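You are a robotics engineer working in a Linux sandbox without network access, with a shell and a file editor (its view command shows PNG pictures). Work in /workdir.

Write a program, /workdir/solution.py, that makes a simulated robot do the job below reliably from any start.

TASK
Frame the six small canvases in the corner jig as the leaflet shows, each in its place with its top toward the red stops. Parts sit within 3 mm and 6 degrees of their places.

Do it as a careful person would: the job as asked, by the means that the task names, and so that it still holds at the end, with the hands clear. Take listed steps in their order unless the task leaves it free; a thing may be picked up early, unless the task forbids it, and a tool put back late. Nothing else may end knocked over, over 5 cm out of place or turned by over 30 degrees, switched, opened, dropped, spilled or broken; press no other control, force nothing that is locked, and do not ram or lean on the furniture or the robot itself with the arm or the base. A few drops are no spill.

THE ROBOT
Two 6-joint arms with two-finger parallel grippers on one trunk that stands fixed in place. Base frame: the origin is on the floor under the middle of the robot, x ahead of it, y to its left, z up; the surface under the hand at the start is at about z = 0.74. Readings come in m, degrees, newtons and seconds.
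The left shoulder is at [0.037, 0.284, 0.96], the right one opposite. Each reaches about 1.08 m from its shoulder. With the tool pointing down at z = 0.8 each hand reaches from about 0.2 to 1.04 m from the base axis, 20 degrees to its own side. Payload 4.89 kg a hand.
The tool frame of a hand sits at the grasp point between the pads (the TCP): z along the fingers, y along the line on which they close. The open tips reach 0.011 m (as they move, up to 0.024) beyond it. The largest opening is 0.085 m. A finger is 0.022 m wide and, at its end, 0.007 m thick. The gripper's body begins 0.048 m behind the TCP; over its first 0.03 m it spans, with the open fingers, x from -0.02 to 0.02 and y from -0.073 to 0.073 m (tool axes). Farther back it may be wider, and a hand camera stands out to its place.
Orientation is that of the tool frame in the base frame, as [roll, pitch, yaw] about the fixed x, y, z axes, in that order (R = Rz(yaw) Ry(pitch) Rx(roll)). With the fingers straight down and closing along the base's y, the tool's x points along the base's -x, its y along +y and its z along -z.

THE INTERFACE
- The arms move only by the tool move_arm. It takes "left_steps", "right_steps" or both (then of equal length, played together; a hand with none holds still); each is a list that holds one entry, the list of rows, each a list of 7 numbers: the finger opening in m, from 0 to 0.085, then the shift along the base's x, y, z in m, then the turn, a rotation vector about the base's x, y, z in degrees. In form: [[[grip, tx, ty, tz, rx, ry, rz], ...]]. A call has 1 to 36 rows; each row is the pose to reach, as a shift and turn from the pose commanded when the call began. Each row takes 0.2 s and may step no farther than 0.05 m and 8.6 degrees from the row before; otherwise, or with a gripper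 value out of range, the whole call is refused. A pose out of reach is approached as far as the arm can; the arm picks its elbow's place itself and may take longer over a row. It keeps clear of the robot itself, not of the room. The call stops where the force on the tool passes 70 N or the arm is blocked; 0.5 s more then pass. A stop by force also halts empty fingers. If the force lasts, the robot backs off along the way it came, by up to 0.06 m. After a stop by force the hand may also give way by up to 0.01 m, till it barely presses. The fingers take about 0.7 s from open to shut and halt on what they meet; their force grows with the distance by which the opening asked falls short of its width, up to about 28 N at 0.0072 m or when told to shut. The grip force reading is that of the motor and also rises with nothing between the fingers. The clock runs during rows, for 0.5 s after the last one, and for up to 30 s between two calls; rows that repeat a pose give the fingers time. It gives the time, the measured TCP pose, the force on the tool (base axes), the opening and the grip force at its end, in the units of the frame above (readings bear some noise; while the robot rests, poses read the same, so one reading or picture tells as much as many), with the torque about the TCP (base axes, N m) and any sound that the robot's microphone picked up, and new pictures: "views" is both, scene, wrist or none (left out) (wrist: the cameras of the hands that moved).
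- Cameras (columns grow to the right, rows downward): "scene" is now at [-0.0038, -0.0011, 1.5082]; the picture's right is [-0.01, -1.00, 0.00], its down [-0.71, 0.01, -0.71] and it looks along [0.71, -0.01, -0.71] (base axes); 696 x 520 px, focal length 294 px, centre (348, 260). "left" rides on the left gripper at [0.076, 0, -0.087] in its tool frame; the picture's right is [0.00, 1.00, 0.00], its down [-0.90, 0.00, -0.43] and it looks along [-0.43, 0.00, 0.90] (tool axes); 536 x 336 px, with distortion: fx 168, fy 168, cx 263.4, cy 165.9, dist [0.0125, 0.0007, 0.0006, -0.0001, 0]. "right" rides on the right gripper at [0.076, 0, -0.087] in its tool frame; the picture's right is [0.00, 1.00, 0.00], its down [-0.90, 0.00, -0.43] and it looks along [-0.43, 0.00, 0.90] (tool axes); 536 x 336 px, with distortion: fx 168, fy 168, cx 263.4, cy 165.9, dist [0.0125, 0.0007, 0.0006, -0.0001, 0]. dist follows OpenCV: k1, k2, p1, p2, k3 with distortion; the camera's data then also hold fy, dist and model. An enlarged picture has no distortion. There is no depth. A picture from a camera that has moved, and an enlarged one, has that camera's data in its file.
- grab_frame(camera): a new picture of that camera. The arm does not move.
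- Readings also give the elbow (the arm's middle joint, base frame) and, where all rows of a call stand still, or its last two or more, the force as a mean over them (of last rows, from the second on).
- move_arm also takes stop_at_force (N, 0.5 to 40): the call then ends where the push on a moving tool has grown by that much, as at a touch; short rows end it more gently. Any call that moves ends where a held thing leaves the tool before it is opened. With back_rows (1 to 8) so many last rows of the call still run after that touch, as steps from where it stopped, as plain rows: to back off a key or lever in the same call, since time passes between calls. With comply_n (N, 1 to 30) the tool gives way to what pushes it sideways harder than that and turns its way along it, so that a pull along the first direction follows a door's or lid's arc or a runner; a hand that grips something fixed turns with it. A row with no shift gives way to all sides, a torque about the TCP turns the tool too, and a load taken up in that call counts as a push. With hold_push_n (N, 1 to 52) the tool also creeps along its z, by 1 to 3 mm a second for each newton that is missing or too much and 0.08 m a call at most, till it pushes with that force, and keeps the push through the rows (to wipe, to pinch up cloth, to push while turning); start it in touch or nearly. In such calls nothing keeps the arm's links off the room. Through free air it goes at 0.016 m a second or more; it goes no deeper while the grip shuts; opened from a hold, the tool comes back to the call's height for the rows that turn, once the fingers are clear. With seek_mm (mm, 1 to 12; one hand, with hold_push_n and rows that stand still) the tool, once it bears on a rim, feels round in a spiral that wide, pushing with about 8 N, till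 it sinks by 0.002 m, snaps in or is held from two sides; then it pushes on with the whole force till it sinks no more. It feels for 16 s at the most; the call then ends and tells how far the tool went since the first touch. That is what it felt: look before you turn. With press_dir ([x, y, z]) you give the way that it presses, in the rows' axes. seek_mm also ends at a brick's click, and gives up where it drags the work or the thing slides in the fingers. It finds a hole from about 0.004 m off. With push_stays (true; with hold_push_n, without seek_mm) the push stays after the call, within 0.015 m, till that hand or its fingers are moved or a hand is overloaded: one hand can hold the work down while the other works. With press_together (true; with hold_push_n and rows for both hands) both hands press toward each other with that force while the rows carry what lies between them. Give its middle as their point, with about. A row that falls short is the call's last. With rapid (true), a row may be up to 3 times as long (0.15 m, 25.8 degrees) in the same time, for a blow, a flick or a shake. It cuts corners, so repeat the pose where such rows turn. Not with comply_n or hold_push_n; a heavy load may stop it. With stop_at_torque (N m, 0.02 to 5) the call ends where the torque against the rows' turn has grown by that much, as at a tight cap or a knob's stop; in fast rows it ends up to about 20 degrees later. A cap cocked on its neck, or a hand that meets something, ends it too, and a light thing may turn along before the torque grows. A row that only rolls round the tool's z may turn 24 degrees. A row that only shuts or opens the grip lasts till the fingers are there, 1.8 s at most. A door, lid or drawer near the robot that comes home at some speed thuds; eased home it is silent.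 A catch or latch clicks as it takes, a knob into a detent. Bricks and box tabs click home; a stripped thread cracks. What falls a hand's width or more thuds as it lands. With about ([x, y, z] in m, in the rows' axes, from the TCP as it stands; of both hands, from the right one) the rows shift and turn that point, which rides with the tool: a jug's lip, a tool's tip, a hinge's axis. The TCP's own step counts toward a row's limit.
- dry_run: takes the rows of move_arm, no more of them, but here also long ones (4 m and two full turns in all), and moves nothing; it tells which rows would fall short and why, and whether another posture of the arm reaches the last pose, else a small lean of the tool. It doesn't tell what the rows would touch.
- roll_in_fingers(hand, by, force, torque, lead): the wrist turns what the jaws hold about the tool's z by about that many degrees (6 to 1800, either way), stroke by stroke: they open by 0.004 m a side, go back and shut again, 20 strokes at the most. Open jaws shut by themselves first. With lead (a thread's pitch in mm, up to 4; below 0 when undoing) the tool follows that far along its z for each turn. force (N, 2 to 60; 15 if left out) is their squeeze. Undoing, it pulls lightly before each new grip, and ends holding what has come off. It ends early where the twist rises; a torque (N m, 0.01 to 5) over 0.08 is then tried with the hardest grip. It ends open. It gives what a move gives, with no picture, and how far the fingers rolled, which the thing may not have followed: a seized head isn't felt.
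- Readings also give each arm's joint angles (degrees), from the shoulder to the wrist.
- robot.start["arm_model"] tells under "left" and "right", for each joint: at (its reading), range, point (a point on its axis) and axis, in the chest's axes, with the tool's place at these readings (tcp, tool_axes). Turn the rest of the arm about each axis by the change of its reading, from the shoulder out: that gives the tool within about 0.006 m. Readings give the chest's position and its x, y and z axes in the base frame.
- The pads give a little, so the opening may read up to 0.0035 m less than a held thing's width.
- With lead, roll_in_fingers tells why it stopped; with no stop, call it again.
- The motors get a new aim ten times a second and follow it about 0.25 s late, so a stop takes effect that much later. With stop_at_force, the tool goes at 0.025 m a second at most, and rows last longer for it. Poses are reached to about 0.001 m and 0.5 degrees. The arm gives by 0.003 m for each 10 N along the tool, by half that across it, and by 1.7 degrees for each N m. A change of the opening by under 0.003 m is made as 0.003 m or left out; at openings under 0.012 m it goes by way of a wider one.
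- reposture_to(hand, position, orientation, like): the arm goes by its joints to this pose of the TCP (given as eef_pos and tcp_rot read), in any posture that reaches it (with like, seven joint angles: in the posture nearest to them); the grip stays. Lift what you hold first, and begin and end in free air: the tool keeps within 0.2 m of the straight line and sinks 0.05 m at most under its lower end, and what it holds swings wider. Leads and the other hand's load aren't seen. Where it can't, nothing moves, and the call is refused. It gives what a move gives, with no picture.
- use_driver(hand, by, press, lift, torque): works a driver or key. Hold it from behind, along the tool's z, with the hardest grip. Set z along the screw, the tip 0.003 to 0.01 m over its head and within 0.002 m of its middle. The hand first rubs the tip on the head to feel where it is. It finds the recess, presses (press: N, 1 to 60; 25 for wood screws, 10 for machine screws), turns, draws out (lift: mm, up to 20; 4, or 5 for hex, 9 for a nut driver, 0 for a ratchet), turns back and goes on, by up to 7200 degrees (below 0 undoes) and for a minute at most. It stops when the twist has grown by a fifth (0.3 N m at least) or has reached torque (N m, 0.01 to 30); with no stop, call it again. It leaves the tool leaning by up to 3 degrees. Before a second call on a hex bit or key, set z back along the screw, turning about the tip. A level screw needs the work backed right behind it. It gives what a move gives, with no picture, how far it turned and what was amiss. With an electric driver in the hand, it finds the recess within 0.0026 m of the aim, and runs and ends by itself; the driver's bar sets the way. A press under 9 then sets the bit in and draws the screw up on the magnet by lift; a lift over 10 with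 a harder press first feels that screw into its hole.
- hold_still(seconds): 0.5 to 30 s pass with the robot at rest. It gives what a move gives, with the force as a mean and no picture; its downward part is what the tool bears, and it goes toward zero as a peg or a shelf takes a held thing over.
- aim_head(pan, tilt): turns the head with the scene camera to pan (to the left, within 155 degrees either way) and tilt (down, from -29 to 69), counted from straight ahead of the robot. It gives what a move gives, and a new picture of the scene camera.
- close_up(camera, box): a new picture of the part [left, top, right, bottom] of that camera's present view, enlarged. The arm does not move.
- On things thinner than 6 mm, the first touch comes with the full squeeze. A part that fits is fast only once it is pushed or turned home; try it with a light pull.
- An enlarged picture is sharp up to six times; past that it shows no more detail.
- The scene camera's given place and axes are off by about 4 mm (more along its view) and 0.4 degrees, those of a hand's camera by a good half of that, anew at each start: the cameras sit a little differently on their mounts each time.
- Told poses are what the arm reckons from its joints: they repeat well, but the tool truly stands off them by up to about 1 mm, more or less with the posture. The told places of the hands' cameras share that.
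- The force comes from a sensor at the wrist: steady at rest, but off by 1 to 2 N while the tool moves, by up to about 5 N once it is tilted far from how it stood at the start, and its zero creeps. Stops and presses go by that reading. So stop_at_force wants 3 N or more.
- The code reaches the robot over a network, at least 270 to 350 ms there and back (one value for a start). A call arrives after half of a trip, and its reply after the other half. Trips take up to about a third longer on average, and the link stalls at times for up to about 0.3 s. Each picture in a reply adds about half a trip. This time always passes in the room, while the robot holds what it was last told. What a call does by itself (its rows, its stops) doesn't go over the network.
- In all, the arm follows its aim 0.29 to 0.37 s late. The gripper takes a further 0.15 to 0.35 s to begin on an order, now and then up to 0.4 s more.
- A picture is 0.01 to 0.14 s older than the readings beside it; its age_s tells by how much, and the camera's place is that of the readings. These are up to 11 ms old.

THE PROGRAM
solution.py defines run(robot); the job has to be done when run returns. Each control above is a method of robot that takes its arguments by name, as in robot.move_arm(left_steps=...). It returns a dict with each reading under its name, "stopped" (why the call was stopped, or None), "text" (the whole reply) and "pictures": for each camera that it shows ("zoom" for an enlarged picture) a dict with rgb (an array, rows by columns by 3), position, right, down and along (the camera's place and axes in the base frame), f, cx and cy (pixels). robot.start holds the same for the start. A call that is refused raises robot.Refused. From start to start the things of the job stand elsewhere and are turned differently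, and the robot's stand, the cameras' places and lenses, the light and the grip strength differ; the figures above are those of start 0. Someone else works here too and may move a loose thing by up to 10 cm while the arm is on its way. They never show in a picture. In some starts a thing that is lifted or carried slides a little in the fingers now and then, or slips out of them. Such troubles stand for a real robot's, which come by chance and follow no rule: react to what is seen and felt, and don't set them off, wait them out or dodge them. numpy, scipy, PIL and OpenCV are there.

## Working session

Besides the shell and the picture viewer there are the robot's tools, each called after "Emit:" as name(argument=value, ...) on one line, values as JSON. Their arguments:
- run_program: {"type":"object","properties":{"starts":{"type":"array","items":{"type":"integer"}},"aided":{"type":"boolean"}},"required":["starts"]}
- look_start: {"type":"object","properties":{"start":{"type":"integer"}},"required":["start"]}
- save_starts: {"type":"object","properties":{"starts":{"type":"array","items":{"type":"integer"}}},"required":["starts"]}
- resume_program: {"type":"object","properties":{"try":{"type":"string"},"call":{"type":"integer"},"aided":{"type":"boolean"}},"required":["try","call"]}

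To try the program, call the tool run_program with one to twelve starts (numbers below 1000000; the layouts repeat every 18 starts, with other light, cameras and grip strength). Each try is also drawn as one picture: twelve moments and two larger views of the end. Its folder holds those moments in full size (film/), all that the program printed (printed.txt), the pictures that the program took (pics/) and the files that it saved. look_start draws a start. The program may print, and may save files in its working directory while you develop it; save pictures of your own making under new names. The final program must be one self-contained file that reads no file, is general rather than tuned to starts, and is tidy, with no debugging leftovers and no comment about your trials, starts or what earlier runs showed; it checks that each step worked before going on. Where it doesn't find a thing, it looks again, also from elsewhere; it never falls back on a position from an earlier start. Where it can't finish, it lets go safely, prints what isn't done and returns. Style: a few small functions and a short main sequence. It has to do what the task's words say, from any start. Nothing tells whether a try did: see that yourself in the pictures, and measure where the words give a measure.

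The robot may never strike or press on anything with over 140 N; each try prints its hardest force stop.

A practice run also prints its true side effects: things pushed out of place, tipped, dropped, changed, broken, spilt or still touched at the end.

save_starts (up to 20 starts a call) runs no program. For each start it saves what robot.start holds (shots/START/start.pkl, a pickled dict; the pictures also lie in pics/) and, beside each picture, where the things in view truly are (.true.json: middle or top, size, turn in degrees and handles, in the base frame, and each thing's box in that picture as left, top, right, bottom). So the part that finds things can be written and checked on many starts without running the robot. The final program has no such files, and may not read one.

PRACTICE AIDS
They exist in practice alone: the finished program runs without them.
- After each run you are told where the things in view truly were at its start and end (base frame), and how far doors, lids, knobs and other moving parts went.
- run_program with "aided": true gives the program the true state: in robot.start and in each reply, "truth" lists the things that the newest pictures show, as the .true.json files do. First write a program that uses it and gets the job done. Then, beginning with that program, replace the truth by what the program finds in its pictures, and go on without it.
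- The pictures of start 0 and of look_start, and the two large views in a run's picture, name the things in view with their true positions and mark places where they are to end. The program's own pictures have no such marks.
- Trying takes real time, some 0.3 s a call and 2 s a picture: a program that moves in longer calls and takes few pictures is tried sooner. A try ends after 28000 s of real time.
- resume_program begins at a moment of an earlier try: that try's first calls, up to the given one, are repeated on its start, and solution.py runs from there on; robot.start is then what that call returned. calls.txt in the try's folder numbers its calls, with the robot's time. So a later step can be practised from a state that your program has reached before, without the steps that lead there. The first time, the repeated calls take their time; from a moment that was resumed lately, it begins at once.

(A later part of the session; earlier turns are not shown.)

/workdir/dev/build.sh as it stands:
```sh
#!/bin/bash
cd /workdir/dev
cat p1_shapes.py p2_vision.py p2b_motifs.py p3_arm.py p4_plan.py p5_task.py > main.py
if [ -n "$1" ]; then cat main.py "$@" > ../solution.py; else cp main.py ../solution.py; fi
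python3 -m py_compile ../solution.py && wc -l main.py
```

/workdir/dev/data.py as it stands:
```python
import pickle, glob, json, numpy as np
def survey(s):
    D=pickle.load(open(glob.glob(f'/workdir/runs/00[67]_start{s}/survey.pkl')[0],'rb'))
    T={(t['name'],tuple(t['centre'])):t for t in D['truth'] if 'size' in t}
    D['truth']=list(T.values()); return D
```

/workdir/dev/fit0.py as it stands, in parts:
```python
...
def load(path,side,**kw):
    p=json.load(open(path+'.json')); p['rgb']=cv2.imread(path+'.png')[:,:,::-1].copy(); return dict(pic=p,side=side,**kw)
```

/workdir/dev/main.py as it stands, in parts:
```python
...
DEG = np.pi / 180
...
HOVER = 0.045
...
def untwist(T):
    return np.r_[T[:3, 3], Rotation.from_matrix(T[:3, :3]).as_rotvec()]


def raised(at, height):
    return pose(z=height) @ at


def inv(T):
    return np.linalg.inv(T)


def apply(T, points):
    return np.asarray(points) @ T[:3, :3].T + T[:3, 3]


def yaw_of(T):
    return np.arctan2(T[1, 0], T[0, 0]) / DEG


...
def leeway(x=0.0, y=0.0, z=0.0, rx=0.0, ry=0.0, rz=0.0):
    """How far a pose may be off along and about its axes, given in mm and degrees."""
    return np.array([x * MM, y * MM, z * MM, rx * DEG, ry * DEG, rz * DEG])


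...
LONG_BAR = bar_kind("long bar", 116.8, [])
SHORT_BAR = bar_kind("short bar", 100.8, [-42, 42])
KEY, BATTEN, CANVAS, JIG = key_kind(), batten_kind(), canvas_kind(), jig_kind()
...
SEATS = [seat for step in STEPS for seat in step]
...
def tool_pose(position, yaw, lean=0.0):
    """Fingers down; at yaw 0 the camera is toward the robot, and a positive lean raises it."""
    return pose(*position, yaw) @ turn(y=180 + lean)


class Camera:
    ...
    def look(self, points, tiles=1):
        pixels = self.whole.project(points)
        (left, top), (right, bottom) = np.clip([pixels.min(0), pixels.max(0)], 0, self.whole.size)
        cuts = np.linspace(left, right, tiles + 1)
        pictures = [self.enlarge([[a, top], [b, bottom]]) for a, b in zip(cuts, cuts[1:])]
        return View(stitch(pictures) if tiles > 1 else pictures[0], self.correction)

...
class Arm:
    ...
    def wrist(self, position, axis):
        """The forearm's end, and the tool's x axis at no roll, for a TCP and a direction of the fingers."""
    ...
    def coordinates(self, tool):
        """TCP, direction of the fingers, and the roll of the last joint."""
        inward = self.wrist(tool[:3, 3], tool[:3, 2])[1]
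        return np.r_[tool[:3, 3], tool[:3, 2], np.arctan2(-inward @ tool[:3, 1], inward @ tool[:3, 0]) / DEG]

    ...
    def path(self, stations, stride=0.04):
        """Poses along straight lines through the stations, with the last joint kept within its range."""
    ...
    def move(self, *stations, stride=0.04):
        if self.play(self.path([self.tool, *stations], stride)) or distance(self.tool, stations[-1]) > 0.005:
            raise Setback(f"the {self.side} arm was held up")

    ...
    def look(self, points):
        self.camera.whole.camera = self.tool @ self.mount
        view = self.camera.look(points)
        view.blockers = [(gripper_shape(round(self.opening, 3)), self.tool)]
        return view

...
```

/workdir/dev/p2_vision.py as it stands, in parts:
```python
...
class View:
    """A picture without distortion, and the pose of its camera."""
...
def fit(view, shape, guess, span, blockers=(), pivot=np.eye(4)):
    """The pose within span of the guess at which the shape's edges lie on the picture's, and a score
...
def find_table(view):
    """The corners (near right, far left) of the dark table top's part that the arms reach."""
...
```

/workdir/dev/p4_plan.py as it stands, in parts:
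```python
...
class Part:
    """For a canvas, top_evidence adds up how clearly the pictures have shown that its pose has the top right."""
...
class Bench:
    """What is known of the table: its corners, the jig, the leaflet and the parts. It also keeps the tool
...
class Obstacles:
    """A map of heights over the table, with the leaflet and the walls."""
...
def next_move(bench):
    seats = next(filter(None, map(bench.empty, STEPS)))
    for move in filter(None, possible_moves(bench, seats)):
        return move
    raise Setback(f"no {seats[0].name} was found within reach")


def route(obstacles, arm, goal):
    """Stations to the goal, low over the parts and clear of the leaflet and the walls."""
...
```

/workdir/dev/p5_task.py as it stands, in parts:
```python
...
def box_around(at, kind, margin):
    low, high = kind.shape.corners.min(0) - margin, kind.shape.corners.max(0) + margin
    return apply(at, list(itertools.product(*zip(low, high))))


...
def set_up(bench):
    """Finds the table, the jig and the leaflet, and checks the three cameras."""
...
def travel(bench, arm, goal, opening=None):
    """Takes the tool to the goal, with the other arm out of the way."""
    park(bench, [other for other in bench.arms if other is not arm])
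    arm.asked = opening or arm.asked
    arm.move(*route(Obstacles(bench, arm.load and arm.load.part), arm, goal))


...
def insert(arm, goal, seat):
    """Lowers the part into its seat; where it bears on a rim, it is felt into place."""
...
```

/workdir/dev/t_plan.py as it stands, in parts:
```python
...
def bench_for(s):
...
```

```bash
cd /workdir/dev && cat > /tmp/t1.py <<'E'
import sys; sys.path.insert(0,'/workdir/dev')
exec(open('/workdir/dev/t_plan.py').read().split("if __name__")[0])
low,high,jig,leaflet,P,tools=pickle.load(open('/workdir/runs/015_start2/bench.pkl','rb'))
np.set_printoptions(suppress=True,precision=3)
print(low,high,jig[:3,3],leaflet[:3,3],yaw_of(leaflet)); print(tools[1])
for p in P:
    if p[3] is None: print(p)
E
export OMP_NUM_THREADS=1; timeout 100 python3 /tmp/t1.py; python3 - <<'E'
import json,glob
for f in glob.glob('/workdir/shots/2/*.true.json')+glob.glob('/workdir/shots/2/pics/*.true.json'):
    for t in json.load(open(f)):
        if 'leaf' in str(t.get('name')) or 'jig' in str(t.get('name')): print(f[-25:],t)
E
```

```text
[ 0.503 -0.583] [1.095 0.599] [ 0.716 -0.105  0.749] [ 0.859 -0.105  0.74 ] -0.18620135789248418
[[-0.632 -0.765  0.127  0.827]
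 [-0.755  0.644  0.122 -0.336]
 [-0.175 -0.019 -0.984  1.257]
 [ 0.     0.     0.     1.   ]]
('canvas', array([[ 0.97 ,  0.244,  0.   ,  0.984],
       [-0.244,  0.97 ,  0.   , -0.391],
       [ 0.   ,  0.   ,  1.   ,  0.739],
       [ 0.   ,  0.   ,  0.   ,  1.   ]]), 'ginkgo', None)Traceback (most recent call last):
  File "<stdin>", line 4, in <module>
AttributeError: 'str' object has no attribute 'get'
```

```bash
cd /workdir && grep -n "0.493" -A4 runs/015_start4/printed.txt | head -24 | cut -c1-220; ls runs/015_start4/film; cat > /tmp/t2.py <<'E'
import sys; sys.path.insert(0,'/workdir/dev')
exec(open('/workdir/dev/t_plan.py').read().split("if __name__")[0])
np.set_printoptions(suppress=True,precision=3)
low,high,jig,leaflet,P,tools=pickle.load(open('/workdir/runs/015_start4/bench.pkl','rb'))
b=Bench(R); b.low,b.high,b.jig,b.leaflet=low,high,jig,leaflet
K={k.name:k for k in (LONG_BAR,SHORT_BAR,KEY,BATTEN,CANVAS)}
b.parts=[Part(K[n],at,None if s is None else SEATS[s],m) for n,at,m,s in P]
print(low,high,jig[:3,3])
for a in b.arms: a.tool=a.home
m=next_move(b); a=m.arm; g=m.part.at@m.hold.tool
print(g, a.wrist(g[:3,3],g[:3,2])[0], a.coordinates(g))
for s in route(Obstacles(b),a,raised(g,HOVER)): print(s[:3,3],a.wrist(s[:3,3],s[:3,2])[0])
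for s in range(18):
    b=bench_for(s); print(s,b.low,b.high,b.jig[:2,3], 'rightmost', min((p.at[1,3].round(3),p.at[0,3].round(3),p.kind.name) for p in b.parts))
E
cd dev; export OMP_NUM_THREADS=1; timeout 500 python3 /tmp/t2.py
```

```text
98:t293 #153 bow tie key right from [0.493, -0.543] w 24 lean -21 skew 0 to [-0.061, -0.225] STAGE 
99-   #155 guard None z 0.8203 [0.8, 1.7, -1.1]  the arm was blocked; the commanded pose 
100-   SETBACK the right arm was held up
101-Trying anew: the right arm was held up
102-   fit59 inspect 0.77 [0.5 0.1 0.2|0.0 0.0 0.0] f230
--
106:t320 #165 bow tie key right from [0.493, -0.543] w 24 lean -21 skew 0 to [-0.061, -0.225] STAGE 
107-   #166 guard None z 0.8228 [0.4, 1.9, -1.1]  the arm was blocked; the commanded pose 
108-   SETBACK the right arm was held up
109-Trying anew: the right arm was held up
110-   fit62 inspect 0.77 [0.3 0.1 0.0|0.0 0.0 0.0] f227
--
114:t347 #176 bow tie key right from [0.493, -0.543] w 24 lean -21 skew 0 to [-0.061, -0.225] STAGE 
115-   fit65 sight 0.71 [-1.4 2.1 1.0|0.0 0.0 0.5] f857
116-   #179 guard None z 0.8098 [1.0, 1.5, -1.2]  the arm was blocked; the commanded pose 
117-   SETBACK the right arm was held up
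118-Trying anew: the right arm was held up
--
123:t379 #189 bow tie key right from [0.493, -0.543] w 24 lean -21 skew 0 to [-0.061, -0.225] STAGE 
124-   #190 guard None z 0.8200 [1.1, 1.7, -0.9]  the arm was blocked; the commanded pose 
125-   SETBACK the right arm was held up
126-Trying anew: the right arm was held up
127-   fit69 inspect 0.76 [0.6 0.1 0.0|0.0 0.0 0.0] f228
--
00_0s.png
01_47s.png
02_72s.png
03_108s.png
04_154s.png
05_193s.png
06_273s.png
07_342s.png
08_477s.png
09_663s.png
10_742s.png
11_851s.png
[ 0.405 -0.579] [0.995 0.599] [ 0.616 -0.104  0.75 ]
[[-0.08   0.996  0.031  0.493]
 [ 0.93   0.086 -0.357 -0.539]
 [-0.358  0.    -0.934  0.768]
 [ 0.     0.     0.     1.   ]] [ 0.346 -0.532  0.976] [ 0.493 -0.539  0.768  0.031 -0.357 -0.934 60.737]
[ 0.5  -0.28  1.27] [ 0.402 -0.408  1.512]
[ 0.493 -0.539  0.813] [ 0.346 -0.532  1.021]
[ 0.493 -0.539  0.813] [ 0.346 -0.532  1.021]
0 [ 0.553 -0.571] [1.133 0.599] [ 0.761 -0.102] rightmost (np.float64(-0.504), np.float64(0.937), 'canvas')
1 [ 0.405 -0.665] [0.985 0.599] [ 0.616 -0.199] rightmost (np.float64(-0.624), np.float64(0.657), 'canvas')
2 [ 0.507 -0.577] [1.101 0.599] [ 0.716 -0.1  ] rightmost (np.float64(-0.554), np.float64(0.745), 'bow tie key')
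3 [ 0.555 -0.577] [1.139 0.599] [ 0.762 -0.107] rightmost (np.float64(-0.541), np.float64(0.734), 'canvas')
4 [ 0.401 -0.575] [0.985 0.599] [ 0.61  -0.105] rightmost (np.float64(-0.54), np.float64(0.485), 'bow tie key')
5 [ 0.543 -0.633] [1.119 0.599] [ 0.752 -0.161] rightmost (np.float64(-0.596), np.float64(0.636), 'bow tie key')
6 [ 0.521 -0.593] [1.121 0.599] [ 0.734 -0.11 ] rightmost (np.float64(-0.573), np.float64(0.648), 'bow tie key')
7 [ 0.455 -0.625] [1.041 0.599] [ 0.667 -0.151] rightmost (np.float64(-0.587), np.float64(0.815), 'bow tie key')
8 [ 0.505 -0.581] [1.101 0.599] [ 0.714 -0.101] rightmost (np.float64(-0.526), np.float64(0.68), 'canvas')
9 [ 0.555 -0.569] [1.147 0.599] [ 0.764 -0.098] rightmost (np.float64(-0.536), np.float64(0.794), 'bow tie key')
10 [ 0.503 -0.579] [1.091 0.599] [ 0.718 -0.103] rightmost (np.float64(-0.522), np.float64(0.653), 'batten')
11 [ 0.495 -0.567] [1.079 0.599] [ 0.706 -0.099] rightmost (np.float64(-0.518), np.float64(0.776), 'canvas')
12 [ 0.549 -0.581] [1.141 0.599] [ 0.764 -0.106] rightmost (np.float64(-0.547), np.float64(0.591), 'bow tie key')
13 [ 0.555 -0.631] [1.139 0.599] [ 0.768 -0.156] rightmost (np.float64(-0.613), np.float64(0.804), 'bow tie key')
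14 [ 0.403 -0.679] [0.981 0.599] [ 0.612 -0.208] rightmost (np.float64(-0.639), np.float64(0.472), 'canvas')
15 [ 0.495 -0.567] [1.075 0.599] [ 0.706 -0.102] rightmost (np.float64(-0.506), np.float64(0.715), 'bow tie key')
16 [ 0.573 -0.577] [1.177 0.599] [ 0.778 -0.099] rightmost (np.float64(-0.549), np.float64(0.813), 'bow tie key')
17 [ 0.461 -0.577] [0.991 0.599] [ 0.612 -0.106] rightmost (np.float64(-0.54), np.float64(0.526), 'canvas')
```

```bash
cd /workdir && cat > dev/x_wall.py <<'E'
def run(robot):
    b=Bench(robot)
    for a in b.arms: a.move(a.home)
    a=b.arms[1]
    a.move(tool_pose((0.55,-0.05,1.2),0))
    for pan,tilt in((-50,35),(-70,30)):
        r=robot.aim_head(pan=pan,tilt=tilt)
    r=robot.aim_head(pan=-4,tilt=46)
    low,high=find_table(View(r['pictures']['scene'])); print(low,high)
    print([ (t['name'],t.get('centre'),t.get('size')) for t in r['truth'] if not any(w in t['name'] for w in('bar','key','canvas','batten'))])
E
cd dev && ./build.sh x_wall.py
```

```text
1299 main.py
```

Emit:
run_program(starts=[4], aided=true)

```text
start 4: the program ran to its end; ended at 14 s after 6 calls; force stops 0; side effects: none; picture: runs/016_start4/film.png
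truly, at the start (base frame, m): long frame bar middle [0.572, 0.092, 0.752], turned -2.0 degrees; short frame bar middle [0.55, 0.17, 0.752], turned 0.0 degrees; long frame bar middle [0.559, -0.285, 0.752], turned 170.0 degrees; short frame bar middle [0.541, -0.377, 0.752], turned -2.0 degrees; bow tie key middle [0.492, -0.543, 0.747], turned 5.0 degrees; bow tie key middle [0.726, -0.27, 0.747], turned -25.0 degrees; bow tie key middle [0.763, 0.3, 0.747], turned 104.0 degrees; bow tie key middle [0.436, 0.298, 0.747], turned -82.0 degrees; mounting batten middle [0.599, 0.241, 0.748], turned -2.0 degrees; mounting batten middle [0.565, -0.45, 0.748], turned 0.0 degrees; dandelion canvas middle [0.836, -0.518, 0.751], turned -118.0 degrees; zebra canvas middle [0.727, -0.378, 0.748], turned 100.0 degrees; ladybird canvas middle [0.788, 0.213, 0.751], turned 24.0 degrees; leopard canvas middle [0.54, 0.415, 0.748], turned -144.0 degrees; ginkgo canvas middle [0.733, -0.479, 0.748], turned 114.0 degrees; knot canvas middle [0.674, 0.385, 0.75], turned -104.0 degrees
truly, at the end (base frame, m): long frame bar middle [0.572, 0.092, 0.752], turned -2.0 degrees; short frame bar middle [0.55, 0.17, 0.752], turned 0.0 degrees; long frame bar middle [0.559, -0.285, 0.752], turned 170.0 degrees; short frame bar middle [0.541, -0.377, 0.752], turned -2.0 degrees; bow tie key middle [0.492, -0.543, 0.747], turned 5.0 degrees; bow tie key middle [0.726, -0.27, 0.747], turned -25.0 degrees; bow tie key middle [0.763, 0.3, 0.747], turned 104.0 degrees; bow tie key middle [0.436, 0.298, 0.747], turned -82.0 degrees; mounting batten middle [0.599, 0.241, 0.748], turned -2.0 degrees; mounting batten middle [0.565, -0.45, 0.748], turned 0.0 degrees; dandelion canvas middle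 [0.836, -0.518, 0.751], turned -118.0 degrees; zebra canvas middle [0.727, -0.378, 0.748], turned 100.0 degrees; ladybird canvas middle [0.788, 0.213, 0.751], turned 24.0 degrees; leopard canvas middle [0.54, 0.415, 0.748], turned -144.0 degrees; ginkgo canvas middle [0.733, -0.479, 0.748], turned 114.0 degrees; knot canvas middle [0.674, 0.385, 0.75], turned -104.0 degrees
[ 0.401 -0.575] [0.987 0.599]
[]
```

```bash
cd /workdir && ls runs/016_start4/pics; python3 - <<'E'
from PIL import Image
import glob,numpy as np
F=sorted(glob.glob('/workdir/runs/016_start4/pics/*scene.png'))
print(F)
I=[np.array(Image.open(f).convert('RGB')) for f in F[-3:-1]]
Image.fromarray((np.clip(np.hstack(I)/255*1.2,0,1)**.7*255).astype('uint8')).save('/tmp/g.png')
E
```

```text
000_left.json
000_left.png
000_right.json
000_right.png
000_scene.json
000_scene.png
005_scene.json
005_scene.png
006_scene.json
006_scene.png
007_scene.json
007_scene.png
['/workdir/runs/016_start4/pics/000_scene.png', '/workdir/runs/016_start4/pics/005_scene.png', '/workdir/runs/016_start4/pics/006_scene.png', '/workdir/runs/016_start4/pics/007_scene.png']
```

View /tmp/g.png

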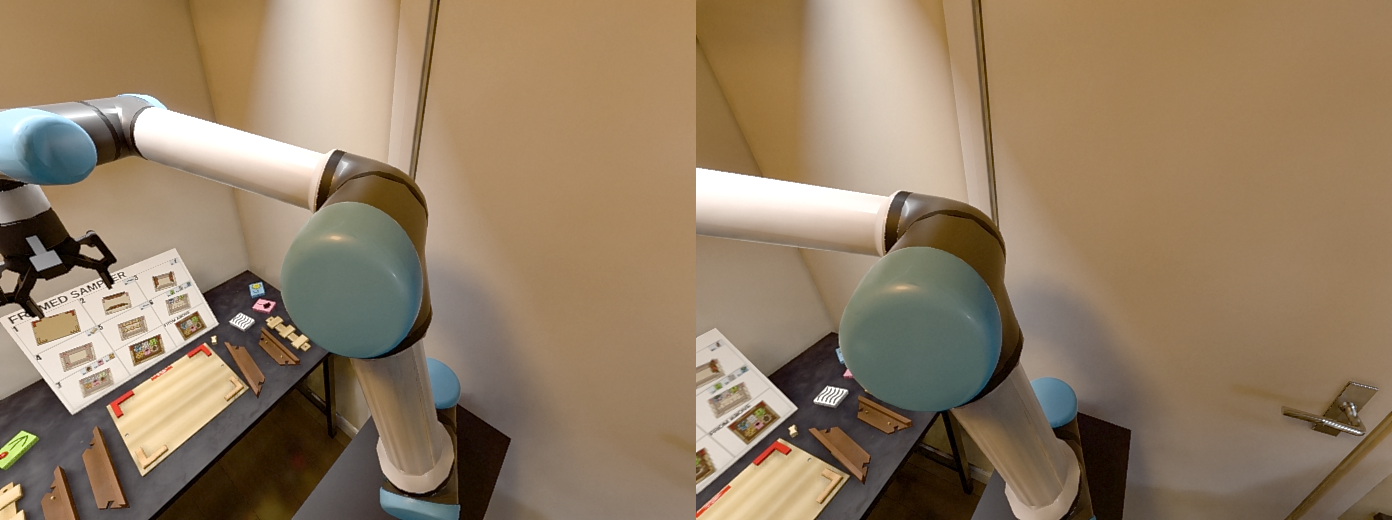

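```bash
cd /workdir && for d in runs/012* runs/015*; do echo == $d; awk '/^t[0-9]+ /{cur=$0} /measure_seat|put_in|SEEK/{ if (cur ~ /bar/ && cur !~ /STAGE/) print substr(cur,1,32) substr(cur,index(cur," to "),20) $0}' $d/printed.txt | cut -c1-150 | head -9; done; grep -h "jaws" runs/015*/printed.txt | awk '$4>40 && $4<70' | sort | uniq -c | head -40
```

```text
== runs/012_start0
t59 #26 long bar left from [0.67 to [-0.079, 0.0]    fit10 measure_seat 0.71 [-0.3 -0.9 0.2|0.0 0.0 -0.3] f181
t59 #26 long bar left from [0.67 to [-0.079, 0.0]    fit12 put_in 0.61 [-0.3 -1.2 -1.0|-0.4 0.0 0.1] f201
t98 #43 long bar right from [0.6 to [0.079, 0.0]    fit15 measure_seat 0.65 [0.2 -0.2 -0.1|0.0 0.0 0.0] f181
t98 #43 long bar right from [0.6 to [0.079, 0.0]    fit17 put_in 0.75 [1.4 -0.1 0.7|-0.2 -0.2 0.2] f206
t131 #61 short bar right from [0 to [0.0, 0.095]    fit20 measure_seat 0.75 [0.8 -0.7 -0.0|0.0 0.0 0.1] f187
t131 #61 short bar right from [0 to [0.0, 0.095]    fit22 put_in 0.75 [0.3 -0.7 -0.4|-0.7 -0.7 -0.0] f218
t162 #78 short bar right from [0 to [0.0, -0.095]    fit25 measure_seat 0.70 [-0.6 -0.1 0.5|0.0 0.0 0.1] f187
t162 #78 short bar right from [0 to [0.0, -0.095]    fit27 put_in 0.76 [-0.6 -0.2 -1.2|-1.2 0.4 -0.1] f236
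== runs/012_start5
t30 #14 long bar left from [0.69 to [-0.079, 0.0]    fit9 measure_seat 0.66 [1.4 -1.1 0.7|0.0 0.0 -0.0] f182
t30 #14 long bar left from [0.69 to [-0.079, 0.0]    fit11 put_in 0.69 [-0.8 -0.4 -1.3|-0.7 0.5 0.0] f202
t68 #31 long bar right from [0.7 to [0.079, 0.0]    fit14 measure_seat 0.70 [0.8 0.6 0.1|0.0 0.0 -0.0] f181
t68 #31 long bar right from [0.7 to [0.079, 0.0]    fit16 put_in 0.75 [-0.2 -0.1 0.3|0.1 -0.2 -0.3] f202
t101 #49 short bar right from [0 to [0.0, -0.095]    fit19 measure_seat 0.73 [-0.1 -0.4 0.4|0.0 0.0 -0.1] f187
t101 #49 short bar right from [0 to [0.0, -0.095]    fit21 put_in 0.68 [0.2 -0.5 0.2|0.5 -0.7 0.2] f222
t144 #75 short bar left from [0. to [-0.0, 0.095]    fit25 measure_seat 0.81 [-0.1 -1.6 0.1|0.0 0.0 -0.0] f187
t144 #75 short bar left from [0. to [-0.0, 0.095]    fit27 put_in 0.75 [0.4 -0.6 -1.4|-1.2 0.0 0.3] f227
== runs/012_start9
t31 #14 long bar left from [0.7, to [-0.079, 0.0]    fit9 measure_seat 0.75 [0.1 -0.8 -1.0|0.0 0.0 -0.1] f181
t31 #14 long bar left from [0.7, to [-0.079, 0.0]    fit11 put_in 0.72 [0.0 -0.1 -0.4|-0.4 0.1 -0.1] f203
t73 #31 long bar right from [0.6 to [0.079, 0.0]    fit14 measure_seat 0.64 [1.6 0.3 0.4|0.0 0.0 0.2] f180
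t73 #31 long bar right from [0.6 to [0.079, 0.0]    fit16 put_in 0.71 [0.2 -0.0 -0.2|0.1 -0.2 -0.1] f201
t108 #49 short bar right from [0 to [0.0, -0.095]    fit19 measure_seat 0.69 [-0.3 -0.1 0.3|0.0 0.0 0.0] f186
t108 #49 short bar right from [0 to [0.0, -0.095]    fit21 put_in 0.66 [-0.1 -1.0 -1.4|-0.8 -0.1 0.3] f221
t136 #66 short bar right from [0 to [0.0, 0.095]    fit24 measure_seat 0.74 [0.3 -0.1 0.1|0.0 0.0 0.1] f187
t136 #66 short bar right from [0 to [0.0, 0.095]    fit26 put_in 0.72 [-0.4 0.5 0.2|0.4 0.5 0.1] f221
== runs/015_start1
t28 #17 long bar left from [0.55 to [-0.079, 0.0]     fit10 measure_seat 0.74 [-0.1 0.1 -1.0|0.0 0.0 -0.0] f177
t28 #17 long bar left from [0.55 to [-0.079, 0.0]     fit13 put_in 0.76 [-0.0 -0.4 -0.4|-0.6 0.4 -0.2] f203
t71 #34 long bar right from [0.5 to [0.079, -0.0]     fit17 measure_seat 0.60 [-0.1 1.2 -0.1|0.0 0.0 -0.1] f176
t71 #34 long bar right from [0.5 to [0.079, -0.0]     #50 SEEK None z 0.7844 [0.1, -0.3, 1.0]  it sank and bears again, or is held fro ['the right too
t71 #34 long bar right from [0.5 to [0.079, -0.0]     fit20 put_in 0.76 [-3.6 -1.6 0.6|0.2 0.3 -0.1] f201
== runs/015_start2
t29 #17 long bar right from [0.6 to [0.079, 0.0]     fit10 measure_seat 0.68 [1.4 -0.8 -0.1|0.0 0.0 0.1] f176
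t29 #17 long bar right from [0.6 to [0.079, 0.0]     fit13 put_in 0.75 [-0.1 0.2 -0.0|0.0 0.0 -0.0] f202
t99 #48 long bar right from [0.5 to [-0.079, 0.0]     fit19 measure_seat 0.75 [0.7 1.6 0.0|0.0 0.0 0.0] f176
t99 #48 long bar right from [0.5 to [-0.079, 0.0]     fit22 put_in 0.72 [0.5 -0.5 -0.2|-0.5 0.6 -0.3] f203
t135 #66 short bar right from [0 to [0.0, -0.095]     fit26 measure_seat 0.70 [-0.0 -0.2 -0.0|0.0 0.0 0.0] f183
t135 #66 short bar right from [0 to [0.0, -0.095]     fit29 put_in 0.71 [-0.6 -0.3 0.0|-0.3 0.2 -0.1] f218
t163 #83 short bar right from [0 to [0.0, 0.095]     fit33 measure_seat 0.73 [0.2 -0.1 0.1|0.0 0.0 0.1] f183
t163 #83 short bar right from [0 to [0.0, 0.095]     fit36 put_in 0.80 [0.1 -0.2 -0.8|-0.7 -0.5 0.1] f221
== runs/015_start3
t29 #17 long bar right from [0.7 to [0.079, 0.0]     fit10 measure_seat 0.76 [-2.8 0.0 0.2|0.0 0.0 0.0] f176
t29 #17 long bar right from [0.7 to [0.079, 0.0]     fit13 put_in 0.79 [-0.9 0.0 -0.0|-0.2 0.2 -0.3] f201
t101 #48 long bar left from [0.6 to [-0.079, -0.0]     fit20 measure_seat 0.77 [-2.1 0.3 0.1|0.0 0.0 -0.4] f177
t101 #48 long bar left from [0.6 to [-0.079, -0.0]     fit23 put_in 0.72 [-0.0 -0.1 0.2|0.2 0.2 -0.3] f204
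t141 #65 short bar right from [0 to [-0.0, -0.095]     fit27 measure_seat 0.75 [-0.2 0.5 -0.2|0.0 0.0 0.0] f180
t141 #65 short bar right from [0 to [-0.0, -0.095]     fit30 put_in 0.69 [-0.1 0.5 1.7|0.9 -0.6 -0.2] f222
t175 #83 short bar right from [0 to [0.0, 0.095]     fit34 measure_seat 0.81 [0.6 0.1 0.0|0.0 0.0 0.0] f180
t175 #83 short bar right from [0 to [0.0, 0.095]     fit37 put_in 0.84 [0.4 0.2 -0.4|-0.8 -0.5 -0.1] f219
== runs/015_start4
t29 #17 long bar left from [0.57 to [-0.079, 0.0]     fit10 measure_seat 0.68 [-0.2 -1.0 -0.3|0.0 0.0 -0.4] f176
t29 #17 long bar left from [0.57 to [-0.079, 0.0]     fit13 put_in 0.58 [0.4 0.2 -0.8|-0.1 0.1 -0.0] f204
t72 #34 long bar left from [0.55 to [0.079, 0.0]     fit17 measure_seat 0.66 [0.2 0.2 -0.2|0.0 0.0 -0.3] f178
t72 #34 long bar left from [0.55 to [0.079, 0.0]     fit20 put_in 0.72 [-0.5 -0.0 -1.0|0.1 0.1 -0.1] f204
t102 #51 short bar right from [0 to [0.0, -0.095]     fit24 measure_seat 0.72 [0.3 -0.2 0.9|0.0 0.0 0.0] f181
t102 #51 short bar right from [0 to [0.0, -0.095]     fit27 put_in 0.70 [-0.5 -0.3 -0.3|0.0 0.2 -0.0] f220
t137 #69 short bar right from [0 to [0.0, 0.095]     fit31 measure_seat 0.75 [0.1 -0.1 -0.2|0.0 0.0 0.1] f181
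t137 #69 short bar right from [0 to [0.0, 0.095]     fit34 put_in 0.76 [0.1 -0.3 -1.0|-0.6 -0.3 0.1] f223
      1    jaws 47.9 asked 47.0 F 3.4
      1    jaws 48.4 asked 47.0 F 3.2
      2    jaws 49.3 asked 41.4 F 22.2
      1    jaws 49.3 asked 41.4 F 27.2
      1    jaws 49.3 asked 41.4 F 27.6
      2    jaws 49.3 asked 48.8 F 0.9
      1    jaws 49.3 asked 48.8 F 1.0
      1    jaws 49.3 asked 48.8 F 1.9
      1    jaws 49.5 asked 48.8 F 0.7
      1    jaws 49.5 asked 48.8 F 1.4
      1    jaws 49.5 asked 48.8 F 1.5
      1    jaws 49.7 asked 48.8 F 1.3
      1    jaws 51.3 asked 47.0 F 9.8
      1    jaws 68.0 asked 67.0 F 2.0
```

```bash
cd /workdir && head -32 runs/015_start1/printed.txt | cut -c1-170; cat dev/show.py
```

```text
   fit1 calibrate 0.64 [-1.1 -0.5 -3.2|0.2 0.0 -0.4] f360
   fit2 check_hand_camera 0.76 [4.0 -6.4 -0.8|0.0 0.0 -0.3] f222
   fit3 calibrate 0.64 [3.7 1.8 -2.8|0.1 -0.0 -0.2] f360
   fit4 check_hand_camera 0.67 [0.4 -0.4 1.0|0.0 0.0 -0.0] f223
   fit5 calibrate 0.71 [4.4 6.2 -8.3|0.1 0.2 0.4] f878
   fit6 set_up 0.80 [17.0 -0.6 0.0|0.0 0.0 -0.6] f350
   stock 16 missing [] [('kno', np.float32(0.15)), ('lad', np.float32(0.74)), ('dan', np.float32(0.28)), ('gin', np.float32(0.78)), ('leo', np.float32(0.64)), ('zeb', np.
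t28 #17 long bar left from [0.556, -0.008] w 10 lean 0 skew 0 to [-0.079, 0.0]  
   fit7 sight 0.85 [0.4 -0.6 -1.4|0.0 0.0 -0.0] f203
   #21 guard 6 z 0.7747 [0.1, -0.3, -0.4]  
   jaws 9.9 asked 0.0 F 22.5
   fit8 measure_hold 0.81 [0.6 -0.5 -0.7|0.2 0.1 0.0] f177
   fit9 measure_hold 0.83 [0.7 -0.7 -2.0|-0.1 -0.7 0.1] f177
   fit10 measure_seat 0.74 [-0.1 0.1 -1.0|0.0 0.0 -0.0] f177
   fit11 measure_hold 0.80 [-0.1 0.0 0.0|-0.1 -0.5 0.0] f177
   fit12 measure_hold 0.80 [-0.0 -0.1 -0.6|-0.5 -0.7 0.1] f177
   #30 guard 8 z 0.7990 [0.4, -0.3, -1.2]  
   #31 guard 12 z 0.7848 [0.3, 0.0, 1.8]  
   fit13 put_in 0.76 [-0.0 -0.4 -0.4|-0.6 0.4 -0.2] f203
t71 #34 long bar right from [0.565, -0.398] w 10 lean 0 skew 0 to [0.079, -0.0]  
   fit14 sight 0.81 [-0.6 0.2 0.7|0.0 0.0 0.0] f201
   #39 guard 6 z 0.7760 [0.3, 0.1, 0.4]  
   jaws 9.9 asked 0.0 F 22.4
   fit15 measure_hold 0.82 [-2.7 0.0 -0.6|0.2 0.8 -0.2] f176
   fit16 measure_hold 0.82 [-2.6 -0.1 -1.6|0.0 0.3 -0.1] f176
   fit17 measure_seat 0.60 [-0.1 1.2 -0.1|0.0 0.0 -0.1] f176
   fit18 measure_hold 0.78 [0.2 -0.1 -0.1|0.1 -0.1 0.0] f174
   fit19 measure_hold 0.78 [0.2 -0.1 -0.1|0.2 -0.3 0.0] f174
   #48 guard 8 z 0.7984 [0.2, -0.1, -0.6]  
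   #49 guard 12 z 0.7894 [-0.6, 0.3, 1.2]  the force on the tool changed by as muc 
   #50 SEEK None z 0.7844 [0.1, -0.3, 1.0]  it sank and bears again, or is held fro ['the right tool went since the first touch: [-0.002, 0.0029, -0.005]']
   fit20 put_in 0.76 [-3.6 -1.6 0.6|0.2 0.3 -0.1] f201
import sys,glob; from util import *
d=sorted(glob.glob('/workdir/runs/'+sys.argv[1]+'*'))[-1]; n=sys.argv[3:]
ims=[cv2.imread(f'{d}/fit{int(i):03d}.jpg')[:,:,::-1] for i in n]
ims=[cv2.resize(i,None,fx=800/i.shape[1],fy=800/i.shape[1],interpolation=cv2.INTER_AREA) for i in ims]
grid(ims,2 if len(n)<=4 else 3,'/tmp/g.png',labels=n,sc=float(sys.argv[2]))
```

```bash
cd /workdir && sed -n 33,44p runs/015_start1/printed.txt | cut -c1-150; head -22 runs/015_start3/printed.txt | cut -c1-120; cd dev; python3 show.py 015_start1 0.9 3 4 17 20
```

```text
   SETBACK the long bar does not sit right
Trying anew: the long bar does not sit right
   fit21 inspect 0.79 [0.5 0.3 0.1|0.0 0.0 0.0] f231
   stock 15 missing [] [('kno', np.float32(0.15)), ('lad', np.float32(0.74)), ('gin', np.float32(0.78)), ('dan', np.float32(0.28)), ('leo', np.float32
   SETBACK no long bar was found within reach
Trying anew: no long bar was found within reach
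   fit22 inspect 0.65 [0.8 0.3 0.4|0.0 0.0 0.0] f230
   stock 15 missing [] [('kno', np.float32(0.15)), ('lad', np.float32(0.74)), ('dan', np.float32(0.28)), ('gin', np.float32(0.78)), ('leo', np.float32
   SETBACK no long bar was found within reach
Trying anew: no long bar was found within reach
   fit23 inspect 0.64 [0.7 0.2 0.2|0.0 0.0 0.0] f233
   stock 15 missing [] [('kno', np.float32(0.15)), ('lad', np.float32(0.74)), ('gin', np.float32(0.78)), ('dan', np.float32(0.28)), ('leo', np.float32
   fit1 calibrate 0.60 [0.1 1.6 0.4|0.1 0.0 -0.3] f360
   fit2 check_hand_camera 0.78 [3.8 0.1 1.0|0.0 0.0 0.1] f224
   fit3 calibrate 0.70 [4.6 1.9 -3.3|-0.1 0.0 0.1] f358
   fit4 check_hand_camera 0.73 [0.3 0.2 -0.3|0.0 0.0 0.3] f224
   fit5 calibrate 0.78 [-0.7 -1.6 -5.1|0.2 0.2 -0.3] f1058
   fit6 set_up 0.83 [-3.0 4.8 0.0|0.0 0.0 -2.9] f307
   stock 16 missing [] [('zeb', np.float32(-0.0)), ('lad', np.float32(0.56)), ('dan', np.float32(0.38)), ('leo', np.floa
t29 #17 long bar right from [0.718, -0.276] w 10 lean 0 skew 0 to [0.079, 0.0]  
   fit7 sight 0.85 [1.0 -0.9 0.9|0.0 0.0 0.1] f202
   #21 guard 6 z 0.7763 [0.1, -0.1, 0.8]  
   jaws 10.1 asked 0.0 F 28.1
   fit8 measure_hold 0.83 [0.6 -1.6 -0.1|0.1 0.1 -0.1] f176
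   fit9 measure_hold 0.82 [0.5 -1.5 0.1|0.3 0.1 -0.1] f176
   fit10 measure_seat 0.76 [-2.8 0.0 0.2|0.0 0.0 0.0] f176
   fit11 measure_hold 0.84 [0.4 0.5 -0.3|0.1 -0.2 0.1] f176
   fit12 measure_hold 0.85 [0.5 0.3 -0.9|-0.1 -0.6 0.2] f176
   #30 guard 8 z 0.7990 [-0.1, -0.4, 0.2]  
   #31 guard 12 z 0.7856 [-0.7, -0.4, 3.9]  
   fit13 put_in 0.79 [-0.9 0.0 -0.0|-0.2 0.2 -0.3] f201
t70 #34 long bar left from [0.73, 0.083] w 10 lean 0 skew 0 to [-0.079, -0.0]  
   fit14 sight 0.86 [-0.3 -0.0 0.8|0.0 0.0 -0.3] f202
   #39 guard 6 z 0.7886 [-0.3, 0.3, 0.9]  the force on the tool changed by as muc 
```

View /tmp/g.png

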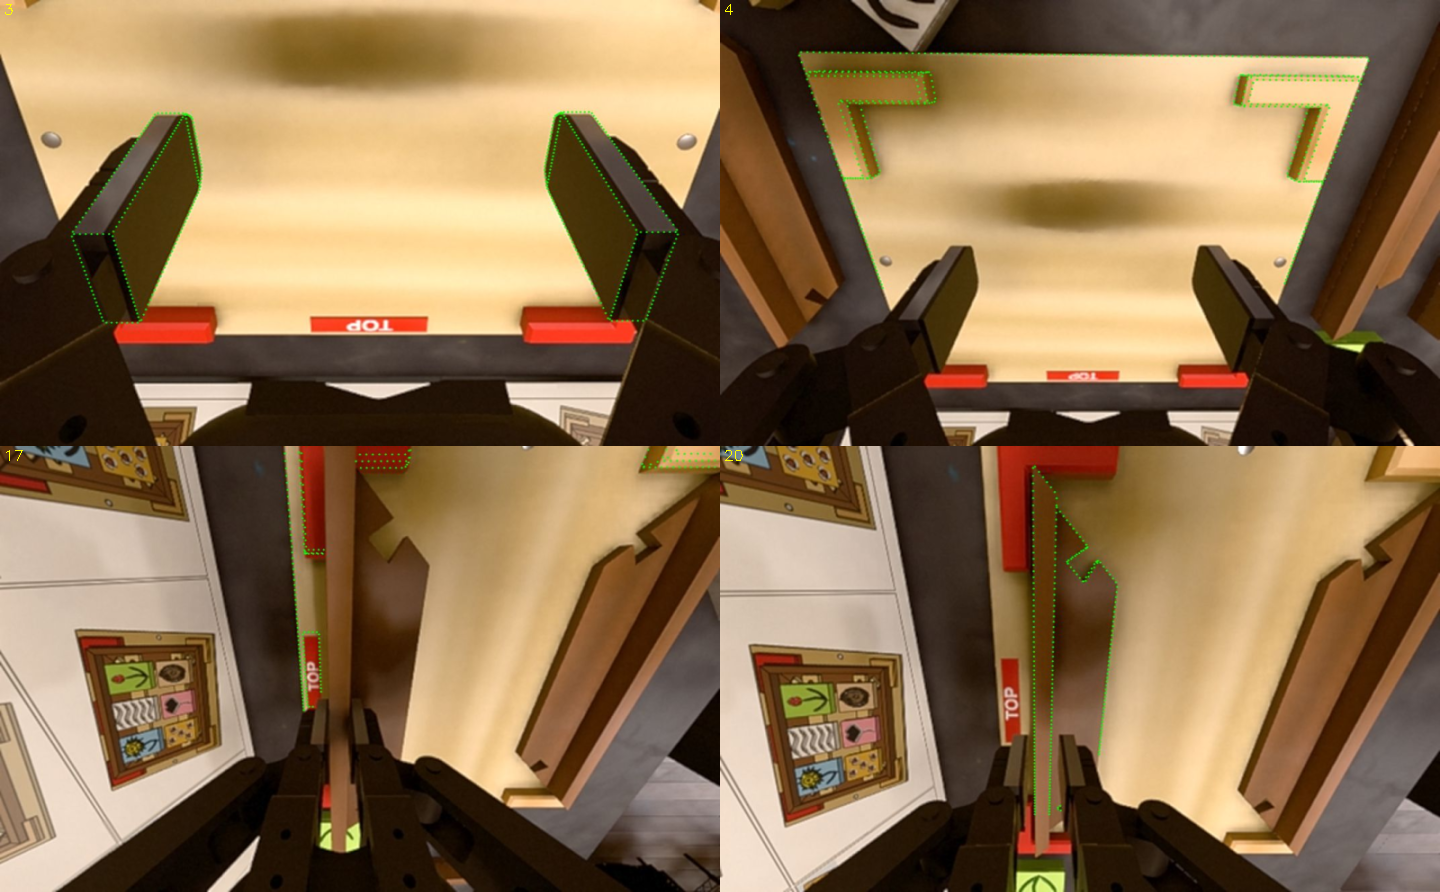

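```bash
cd /workdir && cat > dev/x_yaw.py <<'E'
import pickle
np.set_printoptions(suppress=True, precision=2, linewidth=200)
def _fmt(T):
    e=untwist(T); return '[%.1f %.1f %.1f|%.2f %.2f %.2f]'%(*(e[:3]*1000),*(e[3:]/DEG))
def run(robot):
    b=Bench(robot); set_up(b); print(b.jig[:3,3]*1000); D=[]
    for a in b.arms:
        print(a.side,_fmt(a.camera.correction))
        for x,y,z,yaw in ((-0.05,0,.08,0),(-.02,0,.08,90),(-.02,0,.08,-90),(0.05,0,.08,-90),(0.096,0,.08,-90),(0.096,0,.08,90),(-.096,0,.08,90),(-.05,0,.08,150),(-.05,0,.14,0),(-0.05,0,.08,0)):
            t=tool_pose(apply(b.jig,(x,y,z)),yaw)
            try: travel(b,a,t,0.03)
            except Setback as e: print(e); continue
            for k in range(2 if yaw==90 and x<0 else 1):
                v=a.look(box_around(b.jig,JIG,0.01))
                at,sc=fit(v,JIG.shape,b.jig,leeway(7,7,2,rz=1)); at2,sc2=fit(v,JIG.shape,b.jig,leeway(7,7,5,1,1,1))
                print(' ',(x,y,z,yaw),'%.2f'%sc,_fmt(inv(b.jig)@at),'%.2f'%sc2,_fmt(inv(b.jig)@at2),'tool',_fmt(inv(t)@a.tool))
                D.append(dict(side=a.side,rgb=v.rgb,camera=v.camera,f=v.f,centre=v.centre,tool=a.tool,corr=a.camera.correction,jig=b.jig,opening=a.opening))
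    pickle.dump(D,open('yaw.pkl','wb'))
E
cd dev && ./build.sh x_yaw.py
```

```text
1299 main.py
```

Emit:
run_program(starts=[1], aided=true)

```text
start 1: the program ran to its end; ended at 124 s after 57 calls; force stops 0; side effects: none; picture: runs/017_start1/film.png
truly, at the start (base frame, m): long frame bar middle [0.555, -0.007, 0.752], turned 0.0 degrees; short frame bar middle [0.571, 0.062, 0.752], turned 4.0 degrees; long frame bar middle [0.565, -0.398, 0.752], turned 0.0 degrees; short frame bar middle [0.549, -0.481, 0.752], turned 2.0 degrees; bow tie key middle [0.459, -0.352, 0.747], turned -156.0 degrees; bow tie key middle [0.707, -0.536, 0.747], turned 43.0 degrees; bow tie key middle [0.447, 0.231, 0.747], turned -123.0 degrees; bow tie key middle [0.522, 0.134, 0.747], turned -49.0 degrees; mounting batten middle [0.722, 0.22, 0.748], turned 70.0 degrees; mounting batten middle [0.548, -0.56, 0.748], turned -4.0 degrees; dandelion canvas middle [0.657, -0.636, 0.751], turned 92.0 degrees; zebra canvas middle [0.448, -0.282, 0.748], turned 47.0 degrees; ladybird canvas middle [0.714, -0.006, 0.751], turned 0.0 degrees; leopard canvas middle [0.514, 0.315, 0.748], turned -174.0 degrees; ginkgo canvas middle [0.866, -0.591, 0.748], turned -131.0 degrees; knot canvas middle [0.845, 0.089, 0.75], turned 4.0 degrees
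truly, at the end (base frame, m): long frame bar middle [0.555, -0.007, 0.752], turned 0.0 degrees; short frame bar middle [0.571, 0.062, 0.752], turned 4.0 degrees; long frame bar middle [0.565, -0.398, 0.752], turned 0.0 degrees; short frame bar middle [0.549, -0.481, 0.752], turned 2.0 degrees; bow tie key middle [0.459, -0.352, 0.747], turned -156.0 degrees; bow tie key middle [0.707, -0.536, 0.747], turned 43.0 degrees; bow tie key middle [0.447, 0.231, 0.747], turned -123.0 degrees; bow tie key middle [0.522, 0.134, 0.747], turned -49.0 degrees; mounting batten middle [0.722, 0.22, 0.748], turned 70.0 degrees; mounting batten middle [0.548, -0.56, 0.748], turned -4.0 degrees; dandelion canvas middle [0.657, -0.636, 0.751], turned 92.0 degrees; zebra canvas middle [0.448, -0.282, 0.748], turned 47.0 degrees; ladybird canvas middle [0.714, -0.006, 0.751], turned 0.0 degrees; leopard canvas middle [0.514, 0.315, 0.748], turned -174.0 degrees; ginkgo canvas middle [0.866, -0.591, 0.748], turned -131.0 degrees; knot canvas middle [0.845, 0.089, 0.75], turned 4.0 degrees
 [-0.4 -0.8 0.0|0.11 0.02 0.02] tool [-0.0 0.5 0.2|0.20 0.00 0.00]
  (0.096, 0, 0.08, -90) 0.78 [-0.3 1.3 0.2|0.00 0.00 0.10] 0.79 [-0.4 1.2 0.3|0.10 -0.10 0.09] tool [0.2 0.1 -0.5|-0.40 0.00 0.00]
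  (0.096, 0, 0.08, 90) 0.77 [-0.1 0.5 0.3|0.00 0.00 0.06] 0.78 [-0.1 0.6 0.5|-0.04 -0.11 0.07] tool [0.2 0.1 -0.4|-0.10 -0.10 -0.20]
  (-0.096, 0, 0.08, 90) 0.74 [-0.1 -0.2 0.1|0.00 0.00 0.11] 0.74 [-0.0 -0.2 0.2|-0.04 0.12 0.10] tool [-0.1 0.8 0.0|0.20 0.10 -0.10]
  (-0.096, 0, 0.08, 90) 0.73 [-0.1 -0.3 0.1|0.00 0.00 0.12] 0.73 [-0.0 -0.2 0.2|-0.04 0.12 0.11] tool [-0.1 0.8 0.0|0.20 0.10 -0.10]
no free way for the arm
  (-0.05, 0, 0.14, 0) 0.82 [-0.7 0.0 -0.0|0.00 0.00 0.07] 0.82 [-0.8 0.1 -0.0|-0.00 -0.03 0.08] tool [-0.3 -0.4 0.1|-0.20 -0.00 0.30]
  (-0.05, 0, 0.08, 0) 0.81 [-0.6 0.3 -0.2|0.00 0.00 0.12] 0.81 [-0.6 0.2 -0.2|0.03 0.04 0.11] tool [-0.7 0.9 0.0|0.30 -0.00 -0.30]
right [-1.7 1.9 4.3|-0.00 0.00 0.15]
  (-0.05, 0, 0.08, 0) 0.70 [-0.0 0.2 -0.1|0.00 0.00 0.05] 0.72 [-0.0 0.6 0.1|-0.27 -0.26 0.07] tool [-0.5 0.6 -0.8|0.20 0.30 -0.00]
  (-0.02, 0, 0.08, 90) 0.71 [0.4 3.2 0.4|0.00 0.00 0.00] 0.75 [-0.1 3.1 0.6|0.29 -0.24 0.07] tool [0.8 0.3 0.6|-0.00 -0.10 -0.10]
  (-0.02, 0, 0.08, 90) 0.72 [0.3 3.2 0.3|0.00 0.00 -0.01] 0.76 [-0.1 3.1 0.6|0.30 -0.23 0.07] tool [0.8 0.3 0.6|-0.00 -0.10 -0.10]
  (-0.02, 0, 0.08, -90) 0.79 [-2.8 0.4 -0.1|0.00 0.00 0.00] 0.81 [-2.6 0.4 0.2|-0.28 0.19 0.04] tool [1.0 -0.1 -0.1|-0.00 -0.10 -0.10]
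  (0.05, 0, 0.08, -90) 0.78 [-3.0 0.3 0.5|0.00 0.00 0.02] 0.81 [-2.7 0.4 0.5|-0.19 0.21 0.06] tool [-0.0 0.3 0.2|0.10 -0.10 0.30]
  (0.096, 0, 0.08, -90) 0.76 [-2.6 0.5 0.8|0.00 0.00 0.06] 0.77 [-2.5 0.5 0.6|-0.09 0.14 0.09] tool [0.0 0.4 0.0|0.00 0.40 -0.20]
  (0.096, 0, 0.08, 90) 0.68 [0.1 3.7 -0.8|0.00 0.00 -0.01] 0.71 [0.0 3.8 -0.2|0.13 -0.33 0.01] tool [0.3 0.3 0.1|-0.20 -0.40 0.30]
  (-0.096, 0, 0.08, 90) 0.72 [0.2 2.9 0.9|0.00 0.00 0.02] 0.74 [0.0 2.8 0.6|0.14 -0.21 0.07] tool [-0.1 0.5 -0.5|0.20 -0.00 -0.10]
  (-0.096, 0, 0.08, 90) 0.72 [0.1 2.9 0.9|0.00 0.00 0.01] 0.74 [-0.0 2.8 0.7|0.13 -0.20 0.06] tool [-0.1 0.5 -0.5|0.20 -0.00 -0.10]
  (-0.05, 0, 0.08, 150) 0.73 [-1.7 4.0 0.2|0.00 0.00 0.10] 0.75 [-1.7 3.7 0.2|0.26 0.17 0.07] tool [0.4 -0.0 -0.3|-0.20 0.30 -0.10]
  (-0.05, 0, 0.14, 0) 0.71 [0.3 -0.0 0.1|0.00 0.00 0.09] 0.75 [0.3 0.3 0.2|-0.29 -0.28 0.09] tool [-0.1 0.4 0.3|0.20 -0.00 -0.10]
  (-0.05, 0, 0.08, 0) 0.70 [-0.1 0.0 -0.0|0.00 0.00 0.01] 0.71 [-0.1 0.3 0.2|-0.18 -0.22 0.02] tool [0.5 -0.5 0.7|-0.30 -0.10 -0.10]
```

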